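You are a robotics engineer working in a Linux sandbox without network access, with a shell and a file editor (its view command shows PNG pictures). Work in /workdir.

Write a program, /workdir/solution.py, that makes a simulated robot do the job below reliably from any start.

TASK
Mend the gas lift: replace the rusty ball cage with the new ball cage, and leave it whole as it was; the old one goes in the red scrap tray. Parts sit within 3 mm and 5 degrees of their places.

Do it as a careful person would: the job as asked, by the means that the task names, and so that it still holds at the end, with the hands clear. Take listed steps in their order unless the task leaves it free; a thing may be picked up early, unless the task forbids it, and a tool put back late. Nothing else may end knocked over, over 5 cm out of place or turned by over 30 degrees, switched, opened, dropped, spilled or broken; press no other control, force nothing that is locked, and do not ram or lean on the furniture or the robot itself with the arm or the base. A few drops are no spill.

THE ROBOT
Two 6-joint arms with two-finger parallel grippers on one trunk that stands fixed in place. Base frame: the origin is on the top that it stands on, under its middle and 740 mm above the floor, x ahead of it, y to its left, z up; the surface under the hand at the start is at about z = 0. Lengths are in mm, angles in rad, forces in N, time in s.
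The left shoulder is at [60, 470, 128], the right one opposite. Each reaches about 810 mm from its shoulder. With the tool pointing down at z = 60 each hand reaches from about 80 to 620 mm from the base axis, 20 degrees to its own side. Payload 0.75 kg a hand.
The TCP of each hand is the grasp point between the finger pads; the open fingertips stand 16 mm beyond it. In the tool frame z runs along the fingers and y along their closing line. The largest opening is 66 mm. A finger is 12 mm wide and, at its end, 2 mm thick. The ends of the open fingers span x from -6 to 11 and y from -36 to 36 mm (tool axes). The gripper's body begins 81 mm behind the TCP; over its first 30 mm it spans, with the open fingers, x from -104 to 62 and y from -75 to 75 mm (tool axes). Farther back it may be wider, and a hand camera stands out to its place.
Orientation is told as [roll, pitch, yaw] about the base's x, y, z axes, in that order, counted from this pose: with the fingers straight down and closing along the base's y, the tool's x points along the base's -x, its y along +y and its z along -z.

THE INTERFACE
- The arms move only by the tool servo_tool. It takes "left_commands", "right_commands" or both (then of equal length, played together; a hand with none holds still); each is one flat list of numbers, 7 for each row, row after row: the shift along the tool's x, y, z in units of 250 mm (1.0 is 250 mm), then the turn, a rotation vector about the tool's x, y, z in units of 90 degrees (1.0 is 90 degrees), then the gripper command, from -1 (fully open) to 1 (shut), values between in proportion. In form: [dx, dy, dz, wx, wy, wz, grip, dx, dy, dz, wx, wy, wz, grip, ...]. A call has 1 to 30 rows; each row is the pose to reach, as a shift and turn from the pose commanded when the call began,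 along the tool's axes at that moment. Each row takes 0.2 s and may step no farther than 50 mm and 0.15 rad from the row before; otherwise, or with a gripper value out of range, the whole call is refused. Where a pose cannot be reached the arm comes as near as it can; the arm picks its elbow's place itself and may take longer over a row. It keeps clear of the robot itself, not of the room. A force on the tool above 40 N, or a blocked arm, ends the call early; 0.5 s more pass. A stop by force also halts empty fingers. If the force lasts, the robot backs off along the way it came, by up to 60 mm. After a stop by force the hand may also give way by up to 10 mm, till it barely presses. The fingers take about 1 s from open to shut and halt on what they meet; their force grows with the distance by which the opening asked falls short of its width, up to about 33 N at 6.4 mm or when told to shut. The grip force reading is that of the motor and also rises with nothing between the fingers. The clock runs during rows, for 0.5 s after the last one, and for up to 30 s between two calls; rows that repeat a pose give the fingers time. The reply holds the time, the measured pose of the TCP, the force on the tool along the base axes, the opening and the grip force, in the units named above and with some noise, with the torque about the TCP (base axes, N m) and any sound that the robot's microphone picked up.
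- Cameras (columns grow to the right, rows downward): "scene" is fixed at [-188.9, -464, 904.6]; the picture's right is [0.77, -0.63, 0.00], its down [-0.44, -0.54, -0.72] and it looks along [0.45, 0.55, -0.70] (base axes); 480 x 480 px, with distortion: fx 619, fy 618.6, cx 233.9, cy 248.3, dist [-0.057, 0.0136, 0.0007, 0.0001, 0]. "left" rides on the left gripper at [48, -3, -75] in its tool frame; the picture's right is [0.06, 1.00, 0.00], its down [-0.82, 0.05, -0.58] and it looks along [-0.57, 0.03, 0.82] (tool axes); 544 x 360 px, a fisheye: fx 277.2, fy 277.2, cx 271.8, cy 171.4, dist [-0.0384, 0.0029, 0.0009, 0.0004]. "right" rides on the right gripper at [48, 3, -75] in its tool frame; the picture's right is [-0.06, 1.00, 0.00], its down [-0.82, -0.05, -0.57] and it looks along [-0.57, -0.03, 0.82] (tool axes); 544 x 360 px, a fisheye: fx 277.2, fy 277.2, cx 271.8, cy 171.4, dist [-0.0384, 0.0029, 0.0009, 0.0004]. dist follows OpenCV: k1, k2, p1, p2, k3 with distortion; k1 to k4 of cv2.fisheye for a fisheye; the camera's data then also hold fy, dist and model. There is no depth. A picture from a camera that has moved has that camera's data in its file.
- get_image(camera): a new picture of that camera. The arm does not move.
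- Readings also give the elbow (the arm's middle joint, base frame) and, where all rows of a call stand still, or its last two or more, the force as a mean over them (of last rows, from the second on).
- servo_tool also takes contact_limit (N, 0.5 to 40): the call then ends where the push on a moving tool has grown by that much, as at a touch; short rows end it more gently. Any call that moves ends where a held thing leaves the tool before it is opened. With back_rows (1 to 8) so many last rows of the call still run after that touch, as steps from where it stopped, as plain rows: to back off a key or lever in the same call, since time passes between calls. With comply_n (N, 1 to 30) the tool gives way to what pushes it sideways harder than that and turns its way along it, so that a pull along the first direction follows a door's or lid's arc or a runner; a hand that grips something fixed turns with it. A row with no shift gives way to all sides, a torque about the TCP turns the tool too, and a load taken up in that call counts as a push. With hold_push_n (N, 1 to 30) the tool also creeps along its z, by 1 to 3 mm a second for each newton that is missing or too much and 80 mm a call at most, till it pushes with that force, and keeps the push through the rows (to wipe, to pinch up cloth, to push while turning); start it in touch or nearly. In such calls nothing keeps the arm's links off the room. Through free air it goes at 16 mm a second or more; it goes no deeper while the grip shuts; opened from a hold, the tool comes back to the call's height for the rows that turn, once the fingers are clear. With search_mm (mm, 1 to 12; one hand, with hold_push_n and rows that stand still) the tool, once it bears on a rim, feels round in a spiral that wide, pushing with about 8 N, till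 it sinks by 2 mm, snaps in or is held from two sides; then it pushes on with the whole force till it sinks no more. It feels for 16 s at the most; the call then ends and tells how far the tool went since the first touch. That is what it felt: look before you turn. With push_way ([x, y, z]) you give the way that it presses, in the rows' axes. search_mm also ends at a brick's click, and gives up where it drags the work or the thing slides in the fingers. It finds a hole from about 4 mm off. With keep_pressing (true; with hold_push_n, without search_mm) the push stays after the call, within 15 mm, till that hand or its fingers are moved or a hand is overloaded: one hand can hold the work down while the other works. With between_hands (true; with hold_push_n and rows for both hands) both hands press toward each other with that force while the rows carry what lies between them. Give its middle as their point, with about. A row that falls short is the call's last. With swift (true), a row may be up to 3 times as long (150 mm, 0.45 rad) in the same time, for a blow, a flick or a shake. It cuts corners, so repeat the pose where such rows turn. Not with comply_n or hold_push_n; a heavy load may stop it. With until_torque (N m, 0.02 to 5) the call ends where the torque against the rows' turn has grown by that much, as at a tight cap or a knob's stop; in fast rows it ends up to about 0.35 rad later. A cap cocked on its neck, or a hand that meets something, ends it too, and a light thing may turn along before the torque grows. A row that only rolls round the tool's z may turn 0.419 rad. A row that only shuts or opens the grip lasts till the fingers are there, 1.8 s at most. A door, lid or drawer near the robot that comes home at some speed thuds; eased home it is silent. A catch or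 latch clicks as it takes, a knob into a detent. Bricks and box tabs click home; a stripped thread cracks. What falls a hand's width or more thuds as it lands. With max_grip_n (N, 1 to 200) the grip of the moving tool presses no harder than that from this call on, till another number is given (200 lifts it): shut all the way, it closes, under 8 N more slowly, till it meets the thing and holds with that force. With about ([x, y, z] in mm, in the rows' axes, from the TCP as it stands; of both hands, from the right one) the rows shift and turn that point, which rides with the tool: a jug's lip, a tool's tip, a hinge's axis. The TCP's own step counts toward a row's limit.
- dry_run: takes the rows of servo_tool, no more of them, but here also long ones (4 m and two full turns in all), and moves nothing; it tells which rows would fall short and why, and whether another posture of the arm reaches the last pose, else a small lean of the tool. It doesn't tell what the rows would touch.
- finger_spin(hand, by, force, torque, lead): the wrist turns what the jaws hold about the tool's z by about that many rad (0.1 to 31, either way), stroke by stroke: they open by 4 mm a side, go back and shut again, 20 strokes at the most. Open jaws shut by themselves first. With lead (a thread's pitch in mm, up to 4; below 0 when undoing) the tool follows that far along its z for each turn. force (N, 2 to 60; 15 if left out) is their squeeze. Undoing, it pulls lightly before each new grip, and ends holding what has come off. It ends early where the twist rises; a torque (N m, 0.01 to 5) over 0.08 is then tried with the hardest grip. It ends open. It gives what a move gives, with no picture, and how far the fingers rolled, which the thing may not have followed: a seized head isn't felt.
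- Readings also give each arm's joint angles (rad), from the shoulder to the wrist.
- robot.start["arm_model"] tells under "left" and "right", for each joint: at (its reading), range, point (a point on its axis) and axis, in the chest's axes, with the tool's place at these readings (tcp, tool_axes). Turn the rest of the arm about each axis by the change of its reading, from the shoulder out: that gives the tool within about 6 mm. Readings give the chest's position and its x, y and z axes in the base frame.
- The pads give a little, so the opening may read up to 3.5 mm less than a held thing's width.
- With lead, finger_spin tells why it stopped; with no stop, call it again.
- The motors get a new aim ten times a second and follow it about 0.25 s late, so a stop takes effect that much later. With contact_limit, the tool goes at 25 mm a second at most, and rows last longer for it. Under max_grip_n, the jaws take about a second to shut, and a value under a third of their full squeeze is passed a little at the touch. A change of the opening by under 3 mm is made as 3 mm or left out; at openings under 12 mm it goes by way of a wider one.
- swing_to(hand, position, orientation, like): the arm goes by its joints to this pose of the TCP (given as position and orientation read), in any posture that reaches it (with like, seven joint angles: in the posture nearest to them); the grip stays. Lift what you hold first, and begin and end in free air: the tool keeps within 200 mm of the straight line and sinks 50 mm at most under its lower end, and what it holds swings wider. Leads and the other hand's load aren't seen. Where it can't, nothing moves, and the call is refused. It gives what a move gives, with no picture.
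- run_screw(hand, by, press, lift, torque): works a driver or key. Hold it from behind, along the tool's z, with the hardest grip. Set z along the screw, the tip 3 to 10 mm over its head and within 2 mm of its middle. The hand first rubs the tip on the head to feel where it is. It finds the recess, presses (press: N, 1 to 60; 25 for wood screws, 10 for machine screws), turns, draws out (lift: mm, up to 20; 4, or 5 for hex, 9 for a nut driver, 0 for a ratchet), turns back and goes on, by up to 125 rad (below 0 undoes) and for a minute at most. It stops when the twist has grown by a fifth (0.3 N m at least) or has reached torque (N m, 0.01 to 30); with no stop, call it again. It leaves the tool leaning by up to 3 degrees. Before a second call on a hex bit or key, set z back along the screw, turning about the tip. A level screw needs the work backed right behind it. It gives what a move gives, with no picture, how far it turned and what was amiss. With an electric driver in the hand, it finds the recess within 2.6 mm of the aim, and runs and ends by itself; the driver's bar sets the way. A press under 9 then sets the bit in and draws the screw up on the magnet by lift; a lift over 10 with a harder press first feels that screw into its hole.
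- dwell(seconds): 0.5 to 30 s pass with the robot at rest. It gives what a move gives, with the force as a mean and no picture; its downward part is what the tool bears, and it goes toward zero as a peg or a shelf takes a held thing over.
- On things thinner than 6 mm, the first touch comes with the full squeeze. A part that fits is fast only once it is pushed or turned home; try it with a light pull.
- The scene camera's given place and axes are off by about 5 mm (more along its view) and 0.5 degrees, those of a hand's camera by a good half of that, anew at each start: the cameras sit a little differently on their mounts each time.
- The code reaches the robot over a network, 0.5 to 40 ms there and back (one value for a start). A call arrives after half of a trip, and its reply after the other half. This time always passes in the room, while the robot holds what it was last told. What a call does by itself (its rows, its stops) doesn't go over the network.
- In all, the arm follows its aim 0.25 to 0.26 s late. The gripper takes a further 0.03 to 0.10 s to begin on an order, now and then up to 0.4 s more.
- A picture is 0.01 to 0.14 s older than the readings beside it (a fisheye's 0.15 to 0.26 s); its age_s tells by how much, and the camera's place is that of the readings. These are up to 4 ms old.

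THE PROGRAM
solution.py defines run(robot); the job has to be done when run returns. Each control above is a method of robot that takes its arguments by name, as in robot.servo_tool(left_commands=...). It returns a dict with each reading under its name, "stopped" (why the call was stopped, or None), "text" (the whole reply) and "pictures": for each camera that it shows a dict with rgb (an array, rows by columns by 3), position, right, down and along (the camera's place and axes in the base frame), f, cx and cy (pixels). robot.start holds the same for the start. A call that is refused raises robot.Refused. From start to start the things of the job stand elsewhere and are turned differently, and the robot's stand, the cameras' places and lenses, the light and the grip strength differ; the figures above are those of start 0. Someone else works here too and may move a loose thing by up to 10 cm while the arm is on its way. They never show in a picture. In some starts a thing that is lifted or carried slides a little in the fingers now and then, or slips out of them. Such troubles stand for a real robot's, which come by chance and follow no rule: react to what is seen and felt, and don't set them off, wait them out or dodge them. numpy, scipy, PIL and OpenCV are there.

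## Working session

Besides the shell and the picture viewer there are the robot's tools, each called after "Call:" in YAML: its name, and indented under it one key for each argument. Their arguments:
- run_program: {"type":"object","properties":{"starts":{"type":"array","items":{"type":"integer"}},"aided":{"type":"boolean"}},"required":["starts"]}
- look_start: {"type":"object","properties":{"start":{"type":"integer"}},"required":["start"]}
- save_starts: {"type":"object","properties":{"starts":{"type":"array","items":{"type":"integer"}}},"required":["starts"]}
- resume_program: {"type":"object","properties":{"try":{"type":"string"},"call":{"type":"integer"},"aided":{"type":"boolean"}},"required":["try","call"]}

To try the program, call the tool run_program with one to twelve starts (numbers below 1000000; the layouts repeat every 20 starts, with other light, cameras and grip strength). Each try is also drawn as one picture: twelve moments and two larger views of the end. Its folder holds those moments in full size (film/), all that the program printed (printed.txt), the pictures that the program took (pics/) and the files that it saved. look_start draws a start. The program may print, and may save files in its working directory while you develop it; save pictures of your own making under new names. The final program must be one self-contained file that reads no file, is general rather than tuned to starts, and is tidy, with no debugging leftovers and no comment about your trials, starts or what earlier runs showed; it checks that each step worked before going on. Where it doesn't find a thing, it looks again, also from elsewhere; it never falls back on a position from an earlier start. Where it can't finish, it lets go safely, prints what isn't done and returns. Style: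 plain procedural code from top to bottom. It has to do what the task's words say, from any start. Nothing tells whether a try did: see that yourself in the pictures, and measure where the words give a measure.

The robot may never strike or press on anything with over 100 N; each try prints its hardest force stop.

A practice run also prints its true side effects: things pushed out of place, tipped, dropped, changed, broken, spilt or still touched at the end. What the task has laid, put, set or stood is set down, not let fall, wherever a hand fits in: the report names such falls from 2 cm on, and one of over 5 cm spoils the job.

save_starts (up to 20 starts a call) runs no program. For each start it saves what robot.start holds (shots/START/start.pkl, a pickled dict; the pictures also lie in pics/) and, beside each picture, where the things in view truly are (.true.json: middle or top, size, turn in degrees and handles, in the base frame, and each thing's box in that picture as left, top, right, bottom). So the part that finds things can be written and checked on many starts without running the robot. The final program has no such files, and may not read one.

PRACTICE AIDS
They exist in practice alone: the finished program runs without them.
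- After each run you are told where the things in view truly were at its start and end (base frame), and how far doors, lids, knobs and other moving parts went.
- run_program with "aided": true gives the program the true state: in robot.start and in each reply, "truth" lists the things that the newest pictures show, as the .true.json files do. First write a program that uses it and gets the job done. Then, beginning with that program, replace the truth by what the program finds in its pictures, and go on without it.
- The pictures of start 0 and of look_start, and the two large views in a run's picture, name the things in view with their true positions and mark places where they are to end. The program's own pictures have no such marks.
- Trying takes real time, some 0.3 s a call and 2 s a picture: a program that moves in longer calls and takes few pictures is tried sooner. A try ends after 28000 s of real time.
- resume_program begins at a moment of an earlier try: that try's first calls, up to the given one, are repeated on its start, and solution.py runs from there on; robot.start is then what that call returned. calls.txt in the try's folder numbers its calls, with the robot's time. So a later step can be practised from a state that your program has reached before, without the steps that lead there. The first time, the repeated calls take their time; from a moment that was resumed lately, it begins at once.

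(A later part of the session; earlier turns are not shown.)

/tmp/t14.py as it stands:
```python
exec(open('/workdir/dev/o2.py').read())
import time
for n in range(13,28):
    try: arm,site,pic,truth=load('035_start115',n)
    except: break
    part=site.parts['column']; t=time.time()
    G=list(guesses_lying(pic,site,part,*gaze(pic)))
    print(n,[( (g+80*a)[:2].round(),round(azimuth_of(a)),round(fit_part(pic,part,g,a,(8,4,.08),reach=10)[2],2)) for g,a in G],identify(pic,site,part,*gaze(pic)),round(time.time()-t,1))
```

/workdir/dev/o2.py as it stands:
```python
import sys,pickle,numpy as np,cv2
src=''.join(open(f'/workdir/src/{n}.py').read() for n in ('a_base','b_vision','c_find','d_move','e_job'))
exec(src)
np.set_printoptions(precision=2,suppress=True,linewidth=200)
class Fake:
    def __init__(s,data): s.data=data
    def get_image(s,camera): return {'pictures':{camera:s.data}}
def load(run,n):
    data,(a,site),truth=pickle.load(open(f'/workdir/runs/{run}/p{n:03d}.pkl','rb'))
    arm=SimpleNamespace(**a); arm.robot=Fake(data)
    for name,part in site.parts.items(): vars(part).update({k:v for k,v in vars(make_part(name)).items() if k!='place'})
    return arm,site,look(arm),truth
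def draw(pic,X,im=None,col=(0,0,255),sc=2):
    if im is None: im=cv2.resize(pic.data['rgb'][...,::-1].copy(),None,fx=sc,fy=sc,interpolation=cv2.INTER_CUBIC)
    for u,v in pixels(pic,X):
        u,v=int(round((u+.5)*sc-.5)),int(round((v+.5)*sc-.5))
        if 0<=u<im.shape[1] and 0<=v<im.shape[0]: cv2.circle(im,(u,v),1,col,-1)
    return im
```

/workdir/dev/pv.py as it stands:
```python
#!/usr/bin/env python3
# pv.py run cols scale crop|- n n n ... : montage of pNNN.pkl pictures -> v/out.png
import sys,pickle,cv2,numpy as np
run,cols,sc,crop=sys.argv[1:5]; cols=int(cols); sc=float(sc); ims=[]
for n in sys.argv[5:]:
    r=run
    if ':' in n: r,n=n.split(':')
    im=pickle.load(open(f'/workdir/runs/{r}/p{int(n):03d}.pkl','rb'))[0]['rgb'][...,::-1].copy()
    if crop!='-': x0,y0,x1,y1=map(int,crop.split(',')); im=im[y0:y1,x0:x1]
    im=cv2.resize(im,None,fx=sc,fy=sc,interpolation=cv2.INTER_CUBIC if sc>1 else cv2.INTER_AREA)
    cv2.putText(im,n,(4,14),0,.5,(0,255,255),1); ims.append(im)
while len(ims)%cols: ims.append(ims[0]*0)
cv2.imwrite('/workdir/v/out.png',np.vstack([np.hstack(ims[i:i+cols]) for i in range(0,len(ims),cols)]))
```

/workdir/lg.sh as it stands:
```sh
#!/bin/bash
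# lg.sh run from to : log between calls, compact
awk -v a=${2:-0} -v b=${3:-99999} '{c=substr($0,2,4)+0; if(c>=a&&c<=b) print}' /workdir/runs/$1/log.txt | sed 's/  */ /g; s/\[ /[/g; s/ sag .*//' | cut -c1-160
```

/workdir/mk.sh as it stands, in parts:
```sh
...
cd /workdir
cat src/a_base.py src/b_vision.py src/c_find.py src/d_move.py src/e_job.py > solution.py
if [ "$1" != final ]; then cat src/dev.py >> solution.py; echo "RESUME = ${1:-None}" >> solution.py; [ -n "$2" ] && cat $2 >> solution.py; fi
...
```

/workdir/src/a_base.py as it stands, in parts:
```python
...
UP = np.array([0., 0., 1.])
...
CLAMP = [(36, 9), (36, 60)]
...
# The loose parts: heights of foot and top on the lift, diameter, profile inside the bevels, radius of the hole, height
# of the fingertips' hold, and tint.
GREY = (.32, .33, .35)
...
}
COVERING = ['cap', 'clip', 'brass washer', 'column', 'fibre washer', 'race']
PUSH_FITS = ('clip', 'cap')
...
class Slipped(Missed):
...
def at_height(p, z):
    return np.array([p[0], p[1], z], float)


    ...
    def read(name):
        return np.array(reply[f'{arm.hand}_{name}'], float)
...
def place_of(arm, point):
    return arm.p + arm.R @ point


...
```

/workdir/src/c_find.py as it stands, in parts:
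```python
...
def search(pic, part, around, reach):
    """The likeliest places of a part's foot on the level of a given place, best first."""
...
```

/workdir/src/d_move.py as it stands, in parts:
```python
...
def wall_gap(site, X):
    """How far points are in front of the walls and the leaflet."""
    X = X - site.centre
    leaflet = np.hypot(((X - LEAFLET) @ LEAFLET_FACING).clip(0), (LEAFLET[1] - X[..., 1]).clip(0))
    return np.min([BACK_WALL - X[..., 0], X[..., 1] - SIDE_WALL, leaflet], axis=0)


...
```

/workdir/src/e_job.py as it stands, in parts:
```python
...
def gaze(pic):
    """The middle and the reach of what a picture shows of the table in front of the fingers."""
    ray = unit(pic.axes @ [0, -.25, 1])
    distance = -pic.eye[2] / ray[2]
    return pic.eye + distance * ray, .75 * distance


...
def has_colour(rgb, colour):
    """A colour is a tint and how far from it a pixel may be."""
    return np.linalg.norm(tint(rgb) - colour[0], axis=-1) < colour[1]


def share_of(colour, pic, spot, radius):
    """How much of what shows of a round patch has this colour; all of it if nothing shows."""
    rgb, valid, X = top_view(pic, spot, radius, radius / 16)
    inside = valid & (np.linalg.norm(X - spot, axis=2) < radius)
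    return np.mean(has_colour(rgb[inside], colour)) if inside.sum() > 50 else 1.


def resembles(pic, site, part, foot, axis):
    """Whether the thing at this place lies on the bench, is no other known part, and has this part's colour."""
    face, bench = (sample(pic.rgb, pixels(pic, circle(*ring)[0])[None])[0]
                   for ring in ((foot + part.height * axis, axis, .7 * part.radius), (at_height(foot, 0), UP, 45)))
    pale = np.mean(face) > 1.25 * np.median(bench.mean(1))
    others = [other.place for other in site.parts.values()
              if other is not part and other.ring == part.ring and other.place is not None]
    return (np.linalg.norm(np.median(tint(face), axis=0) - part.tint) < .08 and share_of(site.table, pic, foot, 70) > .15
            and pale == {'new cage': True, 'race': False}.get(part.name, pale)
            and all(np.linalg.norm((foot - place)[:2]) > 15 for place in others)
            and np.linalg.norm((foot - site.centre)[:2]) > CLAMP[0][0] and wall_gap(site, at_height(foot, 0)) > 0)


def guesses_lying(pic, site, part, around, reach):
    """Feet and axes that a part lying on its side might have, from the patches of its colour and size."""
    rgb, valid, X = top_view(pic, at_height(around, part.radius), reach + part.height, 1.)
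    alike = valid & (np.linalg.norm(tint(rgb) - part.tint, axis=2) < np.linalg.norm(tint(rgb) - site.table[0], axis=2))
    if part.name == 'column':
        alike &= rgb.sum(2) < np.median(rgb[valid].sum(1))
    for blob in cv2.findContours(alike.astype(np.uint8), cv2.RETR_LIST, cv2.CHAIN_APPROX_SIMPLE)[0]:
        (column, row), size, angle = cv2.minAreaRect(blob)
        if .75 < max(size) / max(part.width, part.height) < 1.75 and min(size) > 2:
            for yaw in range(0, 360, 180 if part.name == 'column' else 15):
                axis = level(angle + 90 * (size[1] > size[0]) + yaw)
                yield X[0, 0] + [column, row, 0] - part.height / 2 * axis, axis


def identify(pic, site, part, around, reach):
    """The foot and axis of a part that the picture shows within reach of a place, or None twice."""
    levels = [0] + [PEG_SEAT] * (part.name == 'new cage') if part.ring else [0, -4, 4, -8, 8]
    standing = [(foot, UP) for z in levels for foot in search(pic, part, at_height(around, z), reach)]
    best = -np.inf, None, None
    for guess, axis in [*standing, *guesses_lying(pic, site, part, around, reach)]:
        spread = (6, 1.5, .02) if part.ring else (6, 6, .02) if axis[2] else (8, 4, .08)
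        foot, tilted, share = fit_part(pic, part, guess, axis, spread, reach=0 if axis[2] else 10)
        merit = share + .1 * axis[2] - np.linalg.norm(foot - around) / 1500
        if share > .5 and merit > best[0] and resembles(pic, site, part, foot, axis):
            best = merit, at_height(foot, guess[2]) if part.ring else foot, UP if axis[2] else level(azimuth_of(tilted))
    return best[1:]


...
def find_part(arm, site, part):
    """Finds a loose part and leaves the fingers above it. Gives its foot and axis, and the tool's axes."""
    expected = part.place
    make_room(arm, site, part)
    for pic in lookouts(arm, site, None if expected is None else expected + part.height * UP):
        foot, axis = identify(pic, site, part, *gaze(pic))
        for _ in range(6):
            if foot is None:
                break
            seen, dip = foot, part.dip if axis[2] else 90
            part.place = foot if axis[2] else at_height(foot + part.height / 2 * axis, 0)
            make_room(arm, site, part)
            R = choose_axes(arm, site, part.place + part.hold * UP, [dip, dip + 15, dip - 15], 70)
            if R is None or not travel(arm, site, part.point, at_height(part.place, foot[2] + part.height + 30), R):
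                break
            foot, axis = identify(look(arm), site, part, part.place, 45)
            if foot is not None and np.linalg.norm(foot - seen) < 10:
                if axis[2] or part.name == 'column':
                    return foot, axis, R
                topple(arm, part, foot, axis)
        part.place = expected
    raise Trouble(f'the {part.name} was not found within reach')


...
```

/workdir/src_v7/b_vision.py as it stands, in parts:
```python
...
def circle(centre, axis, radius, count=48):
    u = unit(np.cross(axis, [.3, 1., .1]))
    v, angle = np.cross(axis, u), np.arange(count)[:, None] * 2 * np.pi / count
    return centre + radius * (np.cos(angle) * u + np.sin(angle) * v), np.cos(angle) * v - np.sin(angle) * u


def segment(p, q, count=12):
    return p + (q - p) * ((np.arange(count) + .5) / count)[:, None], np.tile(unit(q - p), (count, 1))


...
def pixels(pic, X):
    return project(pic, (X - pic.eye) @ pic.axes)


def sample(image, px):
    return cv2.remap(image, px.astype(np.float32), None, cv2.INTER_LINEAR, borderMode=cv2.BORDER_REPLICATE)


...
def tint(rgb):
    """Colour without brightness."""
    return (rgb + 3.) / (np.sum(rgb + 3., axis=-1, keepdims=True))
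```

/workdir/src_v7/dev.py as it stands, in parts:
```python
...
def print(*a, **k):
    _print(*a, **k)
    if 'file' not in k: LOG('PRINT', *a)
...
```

```bash
cd /workdir && python3 /tmp/t14.py; python3 dev/pv.py 035_start115 4 0.7 - 13 14 15 16 17 18 19 20 21 22 23 24
```

```text
13 [(array([477., -39.]), 90, np.float64(0.28)), (array([477., -40.]), -90, np.float64(0.3)), (array([331., -59.]), 116, np.float64(0.17)), (array([331., -59.]), -64, np.float64(0.16)), (array([ 651., -370.]), 90, np.float64(0.18)), (array([ 651., -370.]), -90, np.float64(0.19)), (array([ 893., -527.]), 145, np.float64(0.14)), (array([ 894., -528.]), -35, np.float64(0.15)), (array([ 516., -588.]), 180, np.float64(0.28)), (array([ 516., -588.]), 0, np.float64(0.34))] (None, None) 1.5
14 [(array([304.,  76.]), 180, np.float64(0.39)), (array([304.,  76.]), 0, np.float64(0.55)), (array([515.,   4.]), 87, np.float64(0.31)), (array([515.,   4.]), -93, np.float64(0.34)), (array([ 990., -560.]), 180, np.float64(0.07)), (array([ 990., -560.]), 0, np.float64(0.1)), (array([ 559., -592.]), 175, np.float64(0.22)), (array([ 559., -592.]), -5, np.float64(0.27))] (None, None) 1.7
15 [(array([256.,  94.]), 180, np.float64(0.42)), (array([256.,  94.]), 0, np.float64(0.4)), (array([ 524., -568.]), 178, np.float64(0.28)), (array([ 525., -568.]), -2, np.float64(0.31))] (None, None) 1.4
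16 [(array([508., -51.]), 178, np.float64(0.76)), (array([509., -51.]), -2, np.float64(0.7))] (array([574.33, -85.02,  22.71]), array([-1.  ,  0.07,  0.  ])) 1.2
17 [(array([453., 387.]), 52, np.float64(0.5)), (array([453., 386.]), -128, np.float64(0.51)), (array([334., 114.]), 76, np.float64(0.3)), (array([334., 113.]), -104, np.float64(0.29)), (array([163.,  83.]), 90, np.float64(0.59)), (array([163.,  82.]), -90, np.float64(0.51)), (array([-33.,  30.]), 163, np.float64(0.37)), (array([-33.,  30.]), -17, np.float64(0.31)), (array([289., -59.]), 89, np.float64(0.54)), (array([289., -59.]), -91, np.float64(0.62))] (array([301.75,  17.77,  31.68]), array([ 0.02, -1.  ,  0.  ])) 1.5
18 [(array([304., 114.]), 114, np.float64(0.38)), (array([304., 113.]), -66, np.float64(0.39)), (array([175.,  91.]), 93, np.float64(0.5)), (array([175.,  91.]), -87, np.float64(0.36))] (array([172.12,   9.1 ,  32.04]), array([-0.05,  1.  ,  0.  ])) 1.2
19 [(array([ 85., 406.]), 180, np.float64(0.51)), (array([ 86., 406.]), 0, np.float64(0.45)), (array([294., 115.]), 114, np.float64(0.46)), (array([294., 114.]), -66, np.float64(0.47)), (array([185.,  83.]), 69, np.float64(0.34)), (array([185.,  82.]), -111, np.float64(0.3)), (array([465., -35.]), 8, np.float64(0.39)), (array([465., -36.]), -172, np.float64(0.53)), (array([ 510., -113.]), 180, np.float64(0.36)), (array([ 510., -113.]), 0, np.float64(0.43)), (array([ 616., -204.]), 89, np.float64(0.37)), (array([ 616., -205.]), -91, np.float64(0.45))] (array([148.56, 424.71,  29.71]), array([-1.,  0.,  0.])) 1.6
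20 [(array([368., 334.]), 0, np.float64(0.44)), (array([368., 334.]), 180, np.float64(0.53)), (array([336., 116.]), 90, np.float64(0.36)), (array([336., 115.]), -90, np.float64(0.36)), (array([467., -97.]), 15, np.float64(0.44)), (array([466., -97.]), -165, np.float64(0.46)), (array([ 374., -365.]), 160, np.float64(0.71)), (array([ 375., -365.]), -20, np.float64(0.95)), (array([ 639., -398.]), 90, np.float64(0.33)), (array([ 639., -399.]), -90, np.float64(0.4))] (array([ 280.8 , -331.44,   20.58]), array([ 0.94, -0.34,  0.  ])) 1.4
21 [(array([263.,  72.]), 115, np.float64(0.32)), (array([264.,  72.]), -65, np.float64(0.26)), (array([199.,  75.]), 69, np.float64(0.37)), (array([199.,  74.]), -111, np.float64(0.34)), (array([524., -91.]), 0, np.float64(0.55)), (array([523., -91.]), 180, np.float64(0.58)), (array([ 308., -126.]), 45, np.float64(0.2)), (array([ 308., -126.]), -135, np.float64(0.25)), (array([ 363., -358.]), 159, np.float64(0.82)), (array([ 363., -359.]), -21, np.float64(0.81)), (array([ 519., -578.]), 16, np.float64(0.22)), (array([ 519., -578.]), -164, np.float64(0.19))] (array([ 433.23, -386.21,    6.4 ]), array([-0.94,  0.35,  0.  ])) 1.5
22 [(array([297., 116.]), 115, np.float64(0.47)), (array([297., 115.]), -65, np.float64(0.42)), (array([184.,  77.]), 68, np.float64(0.24)), (array([184.,  77.]), -112, np.float64(0.27)), (array([-227., -115.]), 90, np.float64(0.34)), (array([-227., -116.]), -90, np.float64(0.38)), (array([ 369., -359.]), 159, np.float64(0.95)), (array([ 370., -359.]), -21, np.float64(0.9))] (array([ 280.01, -329.94,   22.66]), array([ 0.94, -0.34,  0.  ])) 1.4
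23 [(array([-245.,  329.]), 90, np.float64(0.53)), (array([-245.,  329.]), -90, np.float64(0.52)), (array([279.,  49.]), 19, np.float64(0.51)), (array([278.,  49.]), -161, np.float64(0.57)), (array([-405.,   -7.]), 92, np.float64(0.55)), (array([-405.,   -7.]), -88, np.float64(0.47)), (array([-157.,  -33.]), 90, np.float64(0.5)), (array([-157.,  -34.]), -90, np.float64(0.56))] (array([-172.28,   37.41,   15.22]), array([ 0.04, -1.  ,  0.  ])) 1.4Traceback (most recent call last):
  File "/workdir/dev/pv.py", line 8, in <module>
    im=pickle.load(open(f'/workdir/runs/{r}/p{int(n):03d}.pkl','rb'))[0]['rgb'][...,::-1].copy()
                   ~~~~^^^^^^^^^^^^^^^^^^^^^^^^^^^^^^^^^^^^^^^^^^^^^
FileNotFoundError: [Errno 2] No such file or directory: '/workdir/runs/035_start115/p024.pkl'
```

View /workdir/v/out.png

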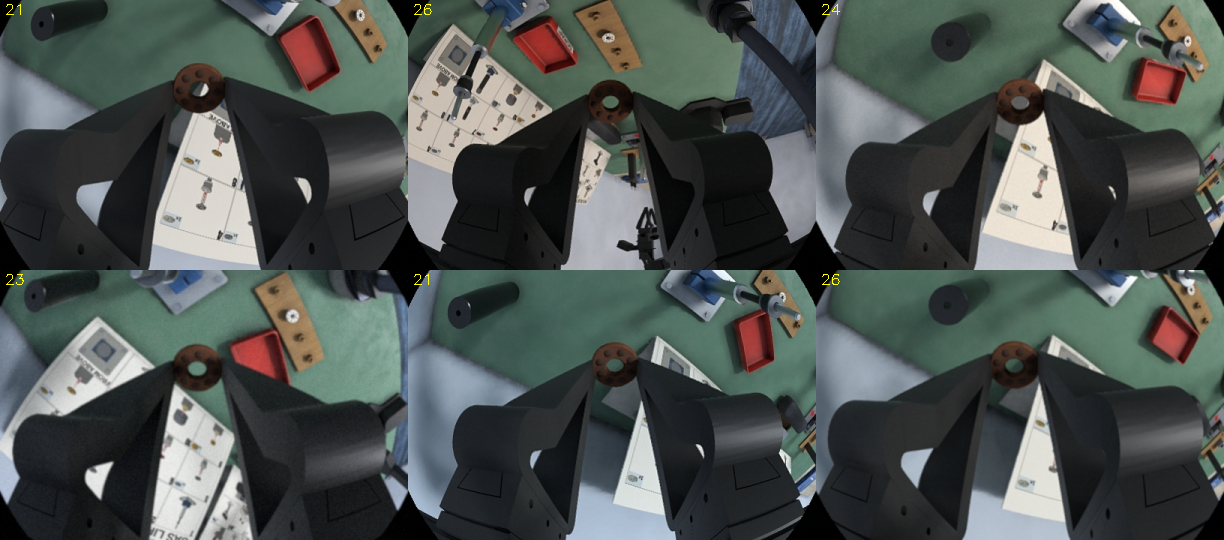

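```bash
cd /workdir && python3 dev/pv.py 035_start115 3 0.85 - 13 14 15 16 17 19 20 21 22
```

```text
(no output)
```

View /workdir/v/out.png

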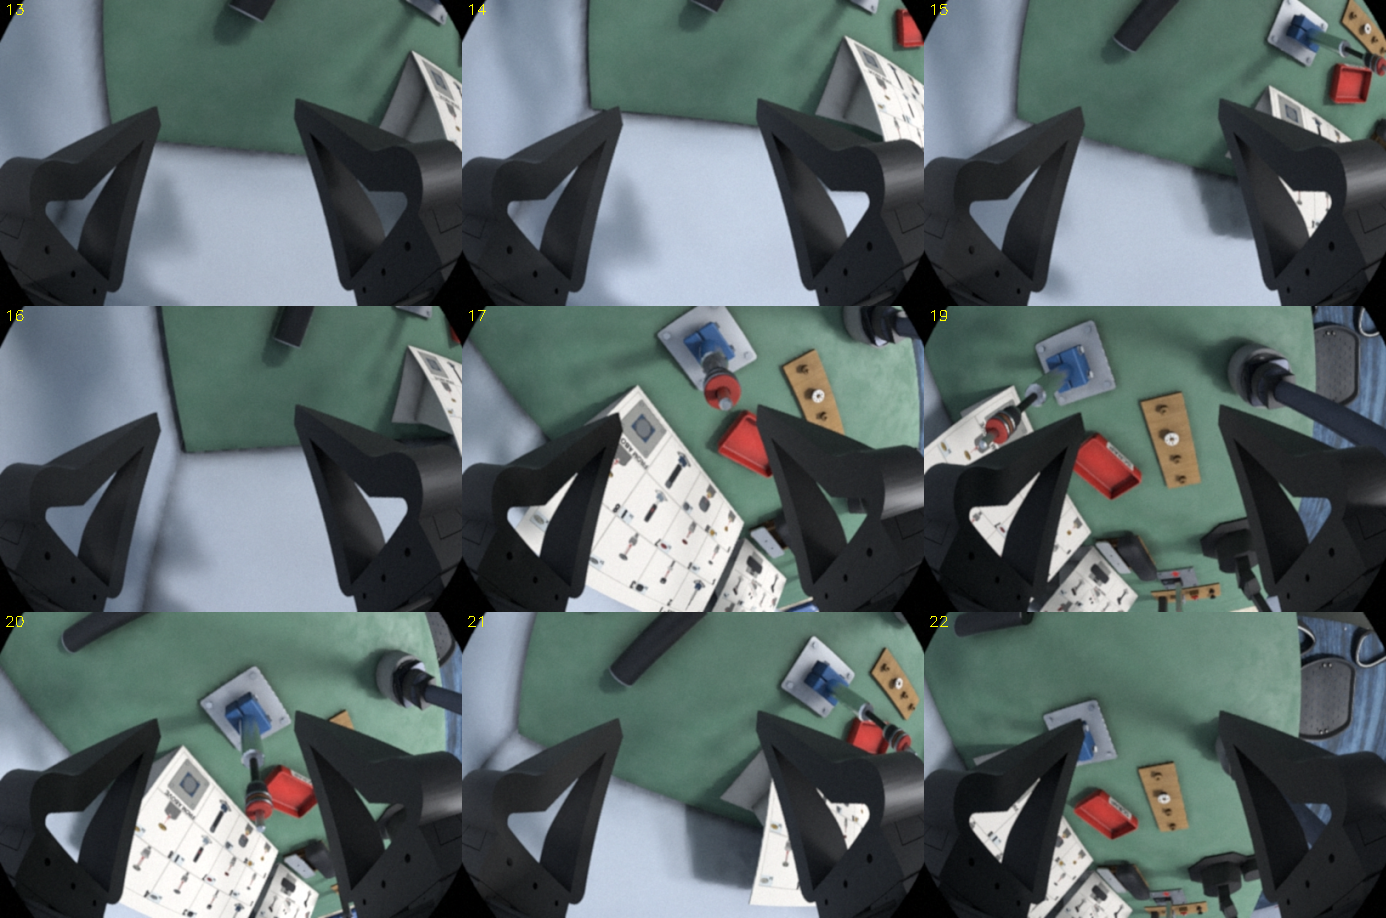

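```bash
cd /workdir && cat > /tmp/t15.py <<'E'
import pickle,glob,numpy as np
for f in sorted(glob.glob('/workdir/runs/03[345]_start*/p001.pkl')):
    d=pickle.load(open(f,'rb'))[0]['rgb']
    print(f.split('/')[-2][4:],np.median(d[20:120,170:370].reshape(-1,3),0).astype(int),end=' | ')
E
python3 /tmp/t15.py; echo; ./lg.sh 035_start115 132 140 | head -30
```

```text
start12 [ 81 111  95] | start16 [ 91 125 107] | start17 [71 97 85] | start18 [ 80 106  90] | start19 [ 87 117 103] | start33 [ 99 137 123] | start35 [70 97 86] | start48 [ 92 124 102] | start50 [ 80 106  90] | start55 [ 99 135 123] | start71 [ 77 103  88] | start93 [ 77 104  89] | start100 [ 85 114 100] | start101 [69 89 74] | start102 [ 78 102  85] | start103 [ 87 119 107] | start104 [ 75 106  96] | start105 [ 85 115 101] | start106 [ 88 119 100] | start107 [100 134 114] | start108 [ 96 125 102] | start109 [ 82 104  86] | start17 [71 97 85] | start19 [ 87 117 103] | start102 [ 78 102  85] | start110 [ 81 107  88] | start111 [ 82 114 104] | start112 [ 83 116  99] | start113 [ 77 111 103] | start114 [ 91 119  99] | start115 [ 93 126 112] | start116 [104 138 115] | start117 [ 74 104  91] | start118 [ 70 100  88] | start119 [ 83 109  91] | start17 [71 97 85] | 
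[132 148.0] nudge [-0.0 0.0 -2.4] -> [275.0 -82.1 181.9] F [2.6 5.9 2.1] w 63.3
[133 148.8] nudge [0.4 -0.5 -2.4] -> [276.8 -83.8 178.4] F [2.9 5.7 2.6] w 63.3
[133 148.8] descended False miss [1.2 -1.0 -0.1]
[134 150.4] grip 0 -> 49.6 tip [278.0 -81.7 173.7] F [1.1 1.9 0.4]
[134 150.4] GRASPED column w 49.6 tip-foot [0.9 0.4 105.0]
[135 154.7] slide [276.7 -83.9 263.5] miss [-1.8 -1.3 -1.7] F [-2.8 -6.0 -12.4]
[136 154.7] look p012 tip [277.2 -80.1 361.8] w 49.6 [('outer', [287.0, -85.0, 341.0], 1), ('colum', [316.0, -472.0, 18.0], 0)]
[136 154.7] fit_part column 0.86 [275.9 -83.1 262.1] d [1.0 2.2 0.3] tilt [0.3 0.7]
[136 154.7] load column [54.1 0.2 101.5] [-28.7 -0.1]
[137 154.7] STOPPED stopped in row 23 (right hand): the held thing left the tool; the commanded pose is now the measured one
[137 154.7] TEXT ['heard: thud']
[137 160.6] PRINT column: it slipped out of the fingers; trying again
[138 162.3] grip 63 -> 62.5 tip [476.0 -398.0 209.1] F [1.5 1.4 0.1]
[139 164.6] travel True [464.8 -399.2 229.5] miss [0.6 1.0 6.7] [0.5 -0.9 -0.1]
[140 164.6] look p013 tip [465.4 -398.2 236.2] w 62.5 
[140 164.6] identify column None None
```

```bash
cd /workdir && python3 - <<'E'
s=open('src/e_job.py').read()
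old=s[s.index('def resembles('):s.index('def guesses_lying(')]
new='''def spot_under(part, foot, axis):
    """A standing part's foot, or the place on the table under the middle of a lying one."""
    return foot if axis[2] else at_height(foot + part.height / 2 * axis, 0)


def resembles(pic, site, part, foot, axis):
    """Whether the thing at this place lies on the bench, is no other known part, and has this part's colour."""
    spot, top = spot_under(part, foot, axis), foot + part.height * axis
    face = circle(top, axis, .7 * part.radius) if axis[2] or part.ring else segment(foot, top, 48)
    face, bench = (sample(pic.rgb, pixels(pic, X)[None])[0] for X, _ in (face, circle(at_height(spot, 0), UP, 45)))
    shade = np.percentile(face.mean(1), 75) / np.median(bench.mean(1))
    darkest, palest = SHADES.get(part.name, (0, np.inf))
    others = [other.place for other in site.parts.values()
              if other is not part and other.ring == part.ring and other.place is not None]
    return (np.linalg.norm(np.median(tint(face), axis=0) - part.tint) < .08 and darkest < shade < palest
            and share_of(site.table, pic, spot, 70) > .15 and wall_gap(site, at_height(spot, 0)) > 0
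            and all(np.linalg.norm((spot - place)[:2]) > 15 for place in others)
            and np.linalg.norm((spot - site.centre)[:2]) > CLAMP[0][0])


'''
s=s.replace(old,new)
open('src/e_job.py','w').write(s)
E
cat > /tmp/t16.py <<'E'
exec(open('/workdir/dev/o2.py').read())
import re,glob,collections
# shade statistics for identified parts in logs
res=collections.defaultdict(list)
for d in sorted(glob.glob('/workdir/runs/03[45]_start*')):
    n=None
    for l in open(d+'/log.txt'):
        m=re.search(r'look p(\d+)',l)
        if m: n=int(m.group(1))
        m=re.search(r'identify ([a-z ]+?) \[([^\]]*)\] \[([^\]]*)\]',l)
        if m:
            name=m.group(1); foot=np.array(m.group(2).split(),float); axis=np.array(m.group(3).split(),float)
            arm,site,pic,truth=load(d.split('/')[-1],n); part=site.parts[name]
            spot, top = spot_under(part, foot, axis), foot + part.height * axis
            face = circle(top, axis, .7 * part.radius)
            face, bench = (sample(pic.rgb, pixels(pic, X)[None])[0] for X, _ in (face, circle(at_height(spot, 0), UP, 45)))
            res[name].append((np.percentile(face.mean(1), 75) / np.median(bench.mean(1)), np.mean(face)/np.median(bench.mean(1)), np.percentile(face.mean(1),75)/np.median(pic.rgb[has_colour(pic.rgb,site.table)&(pic.mask==0)].mean(1))))
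for k,v in res.items():
    v=np.array(v); print(k,len(v),'p75/bench',np.percentile(v[:,0],[0,5,50,95,100]),'mean/bench',np.percentile(v[:,1],[0,5,50,95,100]),'p75/table',np.percentile(v[:,2],[0,5,50,95,100]))
E
python3 /tmp/t16.py
```

```text
new cage 47 p75/bench [1.71 1.8  1.87 1.97 2.01] mean/bench [1.48 1.51 1.63 1.82 1.84] p75/table [1.71 1.83 2.06 2.32 2.71]
race 45 p75/bench [0.67 0.69 0.73 0.96 1.22] mean/bench [0.64 0.66 0.72 0.86 1.05] p75/table [0.69 0.7  0.74 0.97 1.18]
fibre washer 82 p75/bench [0.61 0.68 0.9  0.96 1.98] mean/bench [0.54 0.66 0.89 0.95 1.61] p75/table [0.43 0.64 0.91 0.96 0.98]
column 74 p75/bench [0.36 0.37 0.79 1.24 1.28] mean/bench [0.33 0.34 0.69 1.21 1.25] p75/table [0.27 0.3  0.34 0.43 0.85]
brass washer 48 p75/bench [0.76 0.78 0.83 0.88 0.9 ] mean/bench [0.75 0.77 0.81 0.87 0.89] p75/table [0.77 0.79 0.84 0.91 0.93]
clip 44 p75/bench [1.2  1.22 1.28 1.32 1.33] mean/bench [1.2  1.22 1.27 1.31 1.32] p75/table [1.22 1.24 1.3  1.35 1.37]
cap 64 p75/bench [1.28 1.29 1.33 1.38 2.64] mean/bench [1.03 1.27 1.31 1.35 2.46] p75/table [1.17 1.19 1.23 1.31 1.56]
```

```bash
cd /workdir && python3 - <<'E'
s=open('src/e_job.py').read()
old=s[s.index('def resembles('):s.index('def guesses_lying(')]
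new='''def resembles(pic, site, part, foot, axis):
    """Whether the thing at this place lies on the bench, is no other known part, and has this part's colour."""
    spot, top = spot_under(part, foot, axis), foot + part.height * axis
    points = circle(top, axis, .7 * part.radius) if axis[2] or part.ring else segment(foot, top, 48)
    face, table = sample(pic.rgb, pixels(pic, points[0])[None])[0], pic.rgb[has_colour(pic.rgb, site.table)]
    darkest, palest = np.median(table.mean(1)) * np.array(SHADES.get(part.name, (0, np.inf)))
    others = [other.place for other in site.parts.values()
              if other is not part and other.ring == part.ring and other.place is not None]
    return (np.linalg.norm(np.median(tint(face), axis=0) - part.tint) < .08
            and darkest < np.percentile(face.mean(1), 75) < palest
            and share_of(site.table, pic, spot, 70) > .15 and wall_gap(site, at_height(spot, 0)) > 0
            and all(np.linalg.norm((spot - place)[:2]) > 15 for place in others)
            and np.linalg.norm((spot - site.centre)[:2]) > CLAMP[0][0])


'''
s=s.replace(old,new)
s=s.replace("""        if share > .5 and merit > best[0] and resembles(pic, site, part, foot, axis):""","""        if share > (.5 if axis[2] or part.ring else .7) and merit > best[0] and resembles(pic, site, part, foot, axis):""")
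s=s.replace("""            seen, dip = foot, part.dip if axis[2] else 90
            part.place = foot if axis[2] else at_height(foot + part.height / 2 * axis, 0)
""","""            part.place, dip = spot_under(part, foot, axis), part.dip if axis[2] else 90
""")
s=s.replace("np.linalg.norm(foot - seen) < 10:","np.linalg.norm(spot_under(part, foot, axis) - part.place) < 10:")
open('src/e_job.py','w').write(s)
s=open('src/a_base.py').read()
s=s.replace("COVERING = [","SHADES = {'new cage': (1.4, 4), 'race': (0, 1.4), 'cap': (.8, 3), 'column': (0, .95)}\nCOVERING = [")
s=s.replace("# of the fingertips' hold, and tint.","# of the fingertips' hold, and tint. The grey ones are told apart by their brightness against the table's.")
open('src/a_base.py','w').write(s)
E
python3 /tmp/t14.py | sed 's/\[(array.*)\] (/ (/'
cat > /tmp/t17.py <<'E'
exec(open('/workdir/dev/o2.py').read())
import re,glob,sys,time
# replay identify on logged pictures, compare with the log
for d in sorted(sum((glob.glob(f'/workdir/runs/{p}') for p in sys.argv[1:]),[])):
    n=None; prev=None
    for l in open(d+'/log.txt'):
        m=re.search(r'look p(\d+)',l)
        if m: n=int(m.group(1))
        m=re.search(r'identify ([a-z ]+?) (?:None None|\[([^\]]*)\] \[([^\]]*)\])',l)
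        if m:
            name=m.group(1); foot=m.group(2) and np.array(m.group(2).split(),float)
            arm,site,pic,truth=load(d.split('/')[-1],n); part=site.parts[name]
            close=part.place is not None and np.linalg.norm((place_of(arm,part.point)-part.place)[:2])<14 and prev==(name,n-1,True)
            t=time.time()
            f,a=identify(pic,site,part,*((part.place,45) if close else gaze(pic)))
            prev=(name,n,foot is not None)
            if (f is None)!=(foot is None) or f is not None and (np.linalg.norm(f-foot)>2.5 or not a[2]): print(d.split('/')[-1],n,name,'close' if close else 'far','log',foot,'now',f,a,round(time.time()-t,1),flush=True)
E
(python3 /tmp/t17.py '034_start*' > /tmp/o1.txt & python3 /tmp/t17.py '035_start*' > /tmp/o2.txt; wait); cat /tmp/o1.txt /tmp/o2.txt
```

```text
13  (None, None) 1.6
14  (None, None) 1.7
15  (None, None) 1.4
16  (None, None) 1.4
17  (None, None) 1.7
18  (None, None) 1.2
19  (None, None) 1.6
20  (array([ 280.8 , -331.44,   20.58]), array([ 0.94, -0.34,  0.  ])) 1.4
21  (array([ 433.23, -386.21,    6.4 ]), array([-0.94,  0.35,  0.  ])) 1.5
22  (array([ 280.01, -329.94,   22.66]), array([ 0.94, -0.34,  0.  ])) 1.3
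23  (None, None) 1.2
034_start100 24 new cage far log [170.   12.9  19. ] now [164.77  21.     0.  ] [0. 0. 1.] 0.5
034_start100 25 new cage close log [171.   13.3  19. ] now None None 0.1
034_start100 37 column close log [ 474.3 -396.2   -0.3] now [ 470.94 -395.34   -0.93] [0. 0. 1.] 0.4
034_start101 14 column close log [ 476.7 -395.4   -1.8] now [ 473.61 -395.58   -2.36] [0. 0. 1.] 0.5
034_start101 42 column close log [ 474.8 -530.4   -2.4] now [ 476.24 -528.39   -4.43] [0. 0. 1.] 0.4
034_start102 14 column close log [ 478.4 -397.2   -1.6] now [ 474.73 -397.36   -2.1 ] [0. 0. 1.] 0.5
034_start102 27 new cage far log [169.8  78.2  19. ] now [338.4  -10.23  11.6 ] [-0.81  0.58  0.  ] 1.6
034_start102 40 column close log [ 432.8 -268.9   -0.4] now [ 429.13 -269.97   -0.71] [0. 0. 1.] 0.4
034_start102 46 column close log [ 437.1 -398.2   -3. ] now [ 433.2  -398.76   -3.39] [0. 0. 1.] 0.4
034_start102 59 cap close log None now [ 308.49 -469.06   -1.36] [0. 0. 1.] 0.7
034_start102 61 cap close log None now [ 308.24 -468.53   -1.5 ] [0. 0. 1.] 0.8
034_start103 40 column far log [ 430.5 -270.8   -5.1] now [ 433.17 -267.65   -6.09] [0. 0. 1.] 1.0
034_start104 38 column close log [ 478.3 -397.3   -3.7] now [ 474.7  -397.55   -4.15] [0. 0. 1.] 0.4
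034_start105 16 column close log [ 477.1 -397.7   -1.7] now [ 473.52 -396.94   -2.4 ] [0. 0. 1.] 0.4
034_start105 30 new cage close log [130.5  53.4  19. ] now None None 0.1
034_start105 42 column close log [ 432.8 -272.8   -1.1] now [ 429.06 -273.74   -1.44] [0. 0. 1.] 0.6
034_start105 54 cap far log None now [ 307.3  -470.05   -2.33] [0. 0. 1.] 1.4
034_start106 15 column close log [ 474.2 -399.2   -2.3] now [ 470.67 -399.07   -2.77] [0. 0. 1.] 0.4
034_start106 42 column close log [ 478.  -530.5   -2.8] now [ 474.42 -529.69   -3.44] [0. 0. 1.] 0.4
034_start107 14 column close log [ 475.4 -395.6   -1.9] now [ 472.14 -395.23   -2.64] [0. 0. 1.] 0.4
034_start107 40 column close log [ 477.7 -530.2   -2.7] now [ 477.94 -531.98   -4.76] [0. 0. 1.] 0.4
034_start108 22 new cage close log [130.8  49.1  19. ] now None None 0.1
034_start108 47 cap close log None now [ 310.31 -470.71   -0.3 ] [0. 0. 1.] 0.7
034_start109 22 new cage far log [100.2  84.3  19. ] now [140.42  16.41  11.6 ] [0.81 0.59 0.  ] 2.2
034_start109 35 column close log [ 475.1 -397.3    0.1] now [ 473.59 -394.99   -0.96] [0. 0. 1.] 0.4
034_start109 48 cap close log None now [ 309.7  -470.18   -0.55] [0. 0. 1.] 0.8
034_start109 50 cap close log None now [ 310.04 -469.95   -0.67] [0. 0. 1.] 0.8
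034_start17 40 column close log None now [ 476.9  -398.11   -8.49] [0. 0. 1.] 0.4
034_start17 42 column close log None now [ 478.21 -399.22   -7.83] [0. 0. 1.] 0.3
034_start17 44 column close log [ 473.6 -396.8   -6.2] now [ 478.19 -398.74   -7.92] [0. 0. 1.] 0.4
034_start17 56 cap far log None now [ 311.15 -471.58   -6.95] [0. 0. 1.] 1.4
034_start17 58 cap close log None now [ 311.02 -471.43   -5.49] [0. 0. 1.] 0.7
034_start17 60 cap close log None now [ 311.38 -471.86   -6.5 ] [0. 0. 1.] 0.8
034_start17 65 cap far log None now [419.6  -43.38   9.34] [0. 0. 1.] 1.1
034_start17 66 cap far log None now [ 340.99 -473.94    9.21] [0. 0. 1.] 1.6
034_start17 68 cap far log [ 315.1 -472.    -5. ] now [ 315.57 -472.01   -7.62] [0. 0. 1.] 1.8
034_start17 69 cap close log None now [ 311.24 -471.58   -6.47] [0. 0. 1.] 0.9
034_start17 72 cap close log None now [ 311.41 -472.61   -6.71] [0. 0. 1.] 0.8
034_start17 74 cap close log None now [ 310.78 -471.92   -6.42] [0. 0. 1.] 0.7
034_start17 76 cap close log None now [ 310.74 -472.23   -6.4 ] [0. 0. 1.] 0.7
034_start17 78 cap close log None now [ 310.6  -472.96   -6.77] [0. 0. 1.] 0.7
034_start17 83 cap far log [423.9 -41.6   3.3] now [420.23 -45.07   9.31] [0. 0. 1.] 1.2
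034_start17 88 cap close log None now [ 310.44 -471.89   -7.14] [0. 0. 1.] 0.7
034_start17 89 cap far log None now [ 314.53 -123.99   23.9 ] [0.99 0.11 0.  ] 1.1
034_start17 91 cap close log None now [ 311.04 -472.59   -6.4 ] [0. 0. 1.] 0.7
034_start17 93 cap close log None now [ 311.14 -471.65   -6.41] [0. 0. 1.] 0.7
034_start17 95 cap close log None now [ 310.84 -471.22   -6.26] [0. 0. 1.] 0.8
034_start17 97 cap close log None now [ 311.41 -472.75   -6.55] [0. 0. 1.] 0.7
034_start19 25 new cage close log [166.7  88.8  19. ] now None None 0.1
034_start19 37 column close log [ 476.3 -395.5   -0.9] now [ 472.15 -395.88   -1.48] [0. 0. 1.] 0.4
034_start19 50 cap close log None now [ 307.61 -468.55   -0.24] [0. 0. 1.] 0.7
035_start110 16 column close log [ 474.9 -396.9   -2.3] now [ 478.2  -397.21   -1.38] [0. 0. 1.] 0.5
035_start110 30 new cage close log [165.   13.2  19. ] now None None 0.1
035_start110 34 race close log [ 170.6 -245.1    0. ] now None None 0.6
035_start112 28 race close log [ 170.7 -244.5    0. ] now None None 0.5
035_start113 28 race close log [ 185. -253.    0.] now None None 0.5
035_start115 20 column far log None now [ 280.8  -331.44   20.58] [ 0.94 -0.34  0.  ] 1.0
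035_start115 21 column far log None now [ 433.23 -386.21    6.4 ] [-0.94  0.35  0.  ] 1.1
035_start115 22 column far log [-139.9 -202.5    9.7] now [ 280.01 -329.94   22.66] [ 0.94 -0.34  0.  ] 1.2
035_start118 30 new cage close log [155.6  83.7  19. ] now None None 0.1
035_start119 19 fibre washer far log [ 475.2 -392.9   11.9] now [ 471.1  -393.56   11.9 ] [0.97 0.24 0.  ] 0.6
035_start119 20 fibre washer close log None now [ 472.49 -394.22   11.9 ] [0.98 0.18 0.  ] 0.5
035_start119 21 fibre washer far log None now [ 471.01 -392.24   11.9 ] [1.   0.01 0.  ] 0.7
035_start119 22 fibre washer far log [ 474.4 -389.7   11.9] now [ 471.15 -390.53   11.9 ] [0.97 0.24 0.  ] 0.7
035_start119 23 fibre washer close log None now [ 471.2 -395.1   11.9] [0.98 0.18 0.  ] 0.5
035_start119 24 fibre washer far log [ 475.2 -390.8   11.9] now [ 470.44 -391.24   11.9 ] [1.   0.01 0.  ] 0.8
035_start119 25 fibre washer close log None now [ 470.7  -394.72   11.9 ] [0.98 0.21 0.  ] 0.5
035_start119 31 fibre washer far log [ 475.6 -383.6   11.9] now [ 472.94 -384.26   11.9 ] [1. 0. 0.] 2.3
035_start119 32 fibre washer close log None now [ 470.75 -395.4    11.9 ] [0.99 0.17 0.  ] 0.5
035_start119 33 fibre washer far log [ 476.4 -387.6   11.9] now [ 472.9  -388.09   11.9 ] [0.99 0.12 0.  ] 2.0
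035_start119 34 fibre washer close log None now [ 471.13 -395.14   11.9 ] [0.98 0.18 0.  ] 0.5
035_start119 37 fibre washer far log [ 475.7 -391.9   11.9] now [ 472.28 -392.76   11.9 ] [0.97 0.26 0.  ] 0.8
035_start119 38 fibre washer close log [ 476.5 -392.3   11.9] now [ 473.04 -394.08   11.9 ] [0.99 0.14 0.  ] 0.5
```

```bash
cd /workdir && python3 - <<'E'
s=open('src/e_job.py').read()
s=s.replace("""    face, table = sample(pic.rgb, pixels(pic, points[0])[None])[0], pic.rgb[has_colour(pic.rgb, site.table)]
    darkest, palest = np.median(table.mean(1)) * np.array(SHADES.get(part.name, (0, np.inf)))
""","""    face, table = sample(pic.rgb, pixels(pic, points[0])[None])[0], has_colour(pic.rgb, site.table) & (pic.mask == 0)
    darkest, palest = np.median(pic.rgb[table].mean(1)) * np.array(SHADES.get(part.name, (0, 9)))
""")
open('src/e_job.py','w').write(s)
E
./lg.sh 035_start119 | grep -E "=====|identify|TOPPLE|PRINT|GRASPED|TEXT" | sed -n 18,60p; python3 dev/pv.py 035_start119 4 1.2 150,0,400,200 19 20 21 23 37 38 39 40
```

```text
[205 235.7] identify fibre washer None None
[207 237.9] identify fibre washer None None
[209 240.2] identify fibre washer [474.4 -389.7 11.9] [-1.0 -0.3 -0.0]
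[211 247.0] identify fibre washer None None
[214 254.6] identify fibre washer [475.2 -390.8 11.9] [-1.0 -0.3 -0.0]
[216 261.2] identify fibre washer None None
[219 268.8] identify fibre washer None None
[221 271.6] identify fibre washer [225.5 110.9 0.0] [0.0 0.0 1.0]
[223 277.8] identify fibre washer None None
[225 283.0] identify fibre washer [290.0 15.2 0.0] [0.0 0.0 1.0]
[227 290.6] identify fibre washer None None
[229 298.2] identify fibre washer [475.6 -383.6 11.9] [-1.0 -0.3 -0.0]
[232 307.3] identify fibre washer None None
[235 314.7] identify fibre washer [476.4 -387.6 11.9] [-1.0 -0.3 -0.0]
[237 321.3] identify fibre washer None None
[240 330.2] identify fibre washer None None
[242 335.1] identify fibre washer None None
[244 338.0] identify fibre washer [475.7 -391.9 11.9] [-1.0 -0.3 -0.0]
[246 341.4] identify fibre washer [476.5 -392.3 11.9] [-1.0 -0.3 -0.0]
[246 341.4] TOPPLE
[254 353.4] identify fibre washer [463.9 -395.1 0.0] [0.0 0.0 1.0]
[256 355.0] identify fibre washer [463.5 -394.9 0.0] [0.0 0.0 1.0]
[266 363.7] GRASPED fibre washer w 21.6 tip-foot [0.7 0.2 2.8]
[280 382.4] ===== race park real 435
[298 401.7] GRASPED race w 24.2 tip-foot [-0.4 -0.8 0.3]
[312 418.3] ===== rusty cage scrap real 478
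[330 437.2] GRASPED rusty cage w 22.2 tip-foot [0.0 0.1 1.0]
[353 463.6] ===== new cage put_on real 526
[356 470.3] identify new cage [161.2 87.9 19.0] [0.0 0.0 1.0]
[358 475.7] identify new cage [166.9 89.3 19.0] [0.0 0.0 1.0]
[378 493.1] GRASPED new cage w 22.0 tip-foot [0.4 0.7 2.3]
[426 537.1] ===== race put_on real 599
[429 542.1] identify race [176.4 -249.3 0.0] [0.0 0.0 1.0]
[431 544.1] identify race [176.2 -249.9 0.0] [0.0 0.0 1.0]
[440 552.7] GRASPED race w 23.1 tip-foot [-0.1 -0.8 -0.2]
[492 599.8] ===== fibre washer put_on real 684
[495 605.0] identify fibre washer [224.9 -284.5 0.0] [0.0 0.0 1.0]
[497 607.0] identify fibre washer [225.9 -284.3 0.0] [0.0 0.0 1.0]
[507 615.8] GRASPED fibre washer w 21.6 tip-foot [-2.4 0.3 0.4]
[553 657.8] ===== column put_on real 757
[556 662.6] identify column [427.2 -269.1 -2.1] [0.0 0.0 1.0]
[558 665.7] identify column [428.8 -271.7 -0.4] [0.0 0.0 1.0]
[569 675.8] GRASPED column w 49.5 tip-foot [-1.1 -1.2 106.1]
```

View /workdir/v/out.png

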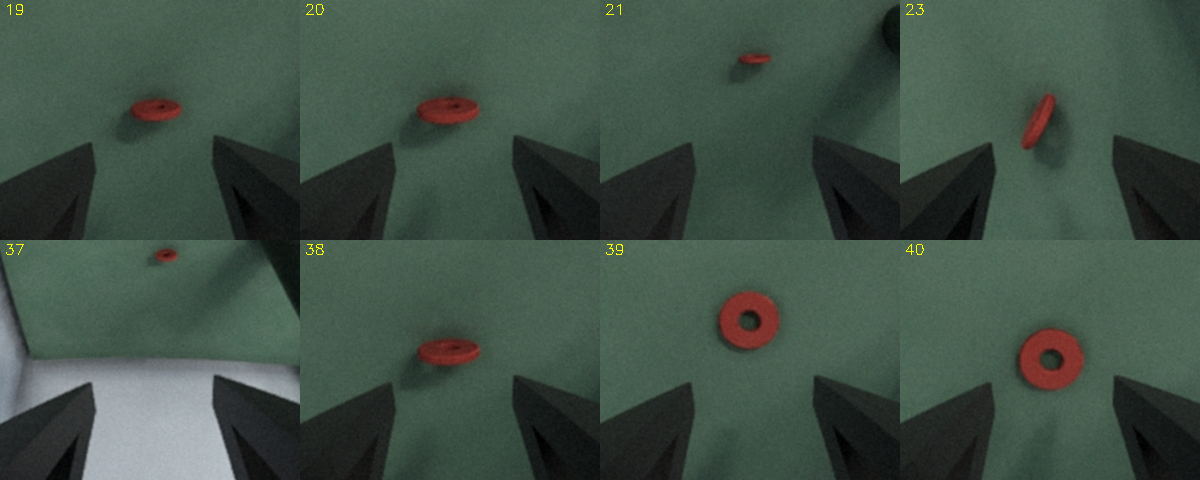

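```bash
cd /workdir && (python3 /tmp/t17.py '034_start10*' '034_start19' | grep -v -E "column close|cap .* log None" > /tmp/o1.txt & python3 /tmp/t17.py '035_start*' | grep -v "start119" > /tmp/o2.txt; wait); cat /tmp/o1.txt /tmp/o2.txt
```

```text
034_start103 40 column far log [ 430.5 -270.8   -5.1] now [ 433.17 -267.65   -6.09] [0. 0. 1.] 0.8
035_start110 16 column close log [ 474.9 -396.9   -2.3] now [ 478.2  -397.21   -1.38] [0. 0. 1.] 0.4
035_start115 16 column far log None now [574.33 -85.02  22.71] [-1.    0.07  0.  ] 1.0
035_start115 20 column far log None now [ 280.8  -331.44   20.58] [ 0.94 -0.34  0.  ] 1.0
035_start115 21 column far log None now [ 433.23 -386.21    6.4 ] [-0.94  0.35  0.  ] 1.1
035_start115 22 column far log [-139.9 -202.5    9.7] now [ 280.01 -329.94   22.66] [ 0.94 -0.34  0.  ] 0.9
```

```bash
cd /workdir && sed -i 's/wall_gap(site, at_height(spot, 0)) > 0/wall_gap(site, at_height(spot, 0)) > part.radius/' src/e_job.py && python3 - <<'E'
import pickle
from types import SimpleNamespace
d,st,tr=pickle.load(open('runs/035_start115/p013.pkl','rb'))
pickle.dump((st,13),open('runs/035_start115/s_140.pkl','wb'))
E
sed -n 138,142p runs/035_start115/calls.txt | cut -c1-150; ./mk.sh "('035_start115',140,3,5)"
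```

```text
138 162.3 s servo_tool
139 164.6 s servo_tool
140 164.6 s get_image
141 167.1 s servo_tool
142 167.1 s get_image
1286 solution.py
```

Call:
resume_program:
  try: "035_start115"
  call: 140
  aided: true

```text
start 115: the program crashed; ended at 234 s after 54 calls; force stops 0; side effects: lift column is still touched; picture: runs/036_start115/film.png
truly, at the start (base frame, mm): new ball cage middle [167.0, 83.0, 22.0], turned -90.0 degrees; outer column middle [287.0, -87.0, 153.0], turned -90.0 degrees; column end cap middle [287.0, -86.0, 243.0], turned -90.0 degrees; red scrap tray top [310.0, 119.0, 4.0], turned -66.0 degrees; arm pad middle [342.0, 449.0, 37.0], turned -90.0 degrees; pad plate middle [420.0, 449.0, 21.0], turned -90.0 degrees; armrest leaflet middle [566.0, 604.0, 133.0], turned -90.0 degrees; armrest column middle [367.0, 835.0, 105.0], turned -90.0 degrees
truly, at the end (base frame, mm): rubber bumper middle [287.0, -86.0, 206.0], turned -89.0 degrees; bearing race middle [287.0, -87.0, 214.0], turned -89.0 degrees; new ball cage middle [167.0, 83.0, 22.0], turned -90.0 degrees; bearing race middle [287.0, -87.0, 224.0], turned -89.0 degrees; fibre washer middle [287.0, -86.0, 228.0], turned -85.0 degrees; outer column middle [489.0, -400.0, 91.0], turned -56.0 degrees; brass washer middle [243.0, -327.0, 2.0], turned 176.0 degrees; retaining clip middle [307.0, -395.0, 5.0], turned -138.0 degrees; column end cap middle [316.0, -472.0, 18.0], turned -150.0 degrees; rusty ball cage middle [287.0, -87.0, 219.0], turned -89.0 degrees; red scrap tray top [310.0, 119.0, 4.0], turned -66.0 degrees; arm pad middle [342.0, 449.0, 37.0], turned -90.0 degrees; pad plate middle [420.0, 449.0, 21.0], turned -90.0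 degrees; armrest leaflet middle [566.0, 604.0, 133.0], turned -90.0 degrees; armrest column middle [367.0, 835.0, 105.0], turned -90.0 degrees
Traceback (most recent call last):
  File "solution.py", line 1282, in run
    for name, deliver in steps[RESUME[2]:RESUME[3]]: carry(arm, site, site.parts[name], deliver)
                                                     ~~~~~^^^^^^^^^^^^^^^^^^^^^^^^^^^^^^^^^^^^^^
  File "solution.py", line 1228, in g
    r = f(*a, **k)
  File "solution.py", line 1164, in carry
    return deliver(arm, site)
  File "solution.py", line 1080, in park
    if set_down(arm, site, spot, choose_axes(arm, site, spot + part.hold * UP, [dip]), site.table):
       ~~~~~~~~^^^^^^^^^^^^^^^^^^^^^^^^^^^^^^^^^^^^^^^^^^^^^^^^^^^^^^^^^^^^^^^^^^^^^^^^^^^^^^^^^^^
  File "solution.py", line 1061, in set_down
    if not descend(arm, part.foot, spot - 16 * UP) or place_of(arm, part.foot)[2] > spot[2] + 12:
           ~~~~~~~^^^^^^^^^^^^^^^^^^^^^^^^^^^^^^^^
  File "solution.py", line 1228, in g
    r = f(*a, **k)
  File "solution.py", line 702, in descend
    check_moved(arm, nudge(arm, point, at_height(.7 * miss, -down)))
                     ~~~~~^^^^^^^^^^^^^^^^^^^^^^^^^^^^^^^^^^^^^^^^^
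  File "solution.py", line 1228, in g
    r = f(*a, **k)
  File "solution.py", line 228, in nudge
    return drive(arm, [aim])
  File "solution.py", line 1228, in g
    r = f(*a, **k)
  File "solution.py", line 195, in drive
    take_reading(arm, arm.robot.servo_tool(**{f'{arm.hand}_commands': [float(x) for x in numbers]}))
                      ~~~~~~~~~~~~~~~~~~~~^^^^^^^^^^^^^^^^^^^^^^^^^^^^^^^^^^^^^^^^^^^^^^^^^^^^^^^^^
  File "solution.py", line 1212, in call
    r = getattr(self.robot, name)(**k); D.calls += 1
Refused: row 9 steps farther than a row can; nothing moved
```

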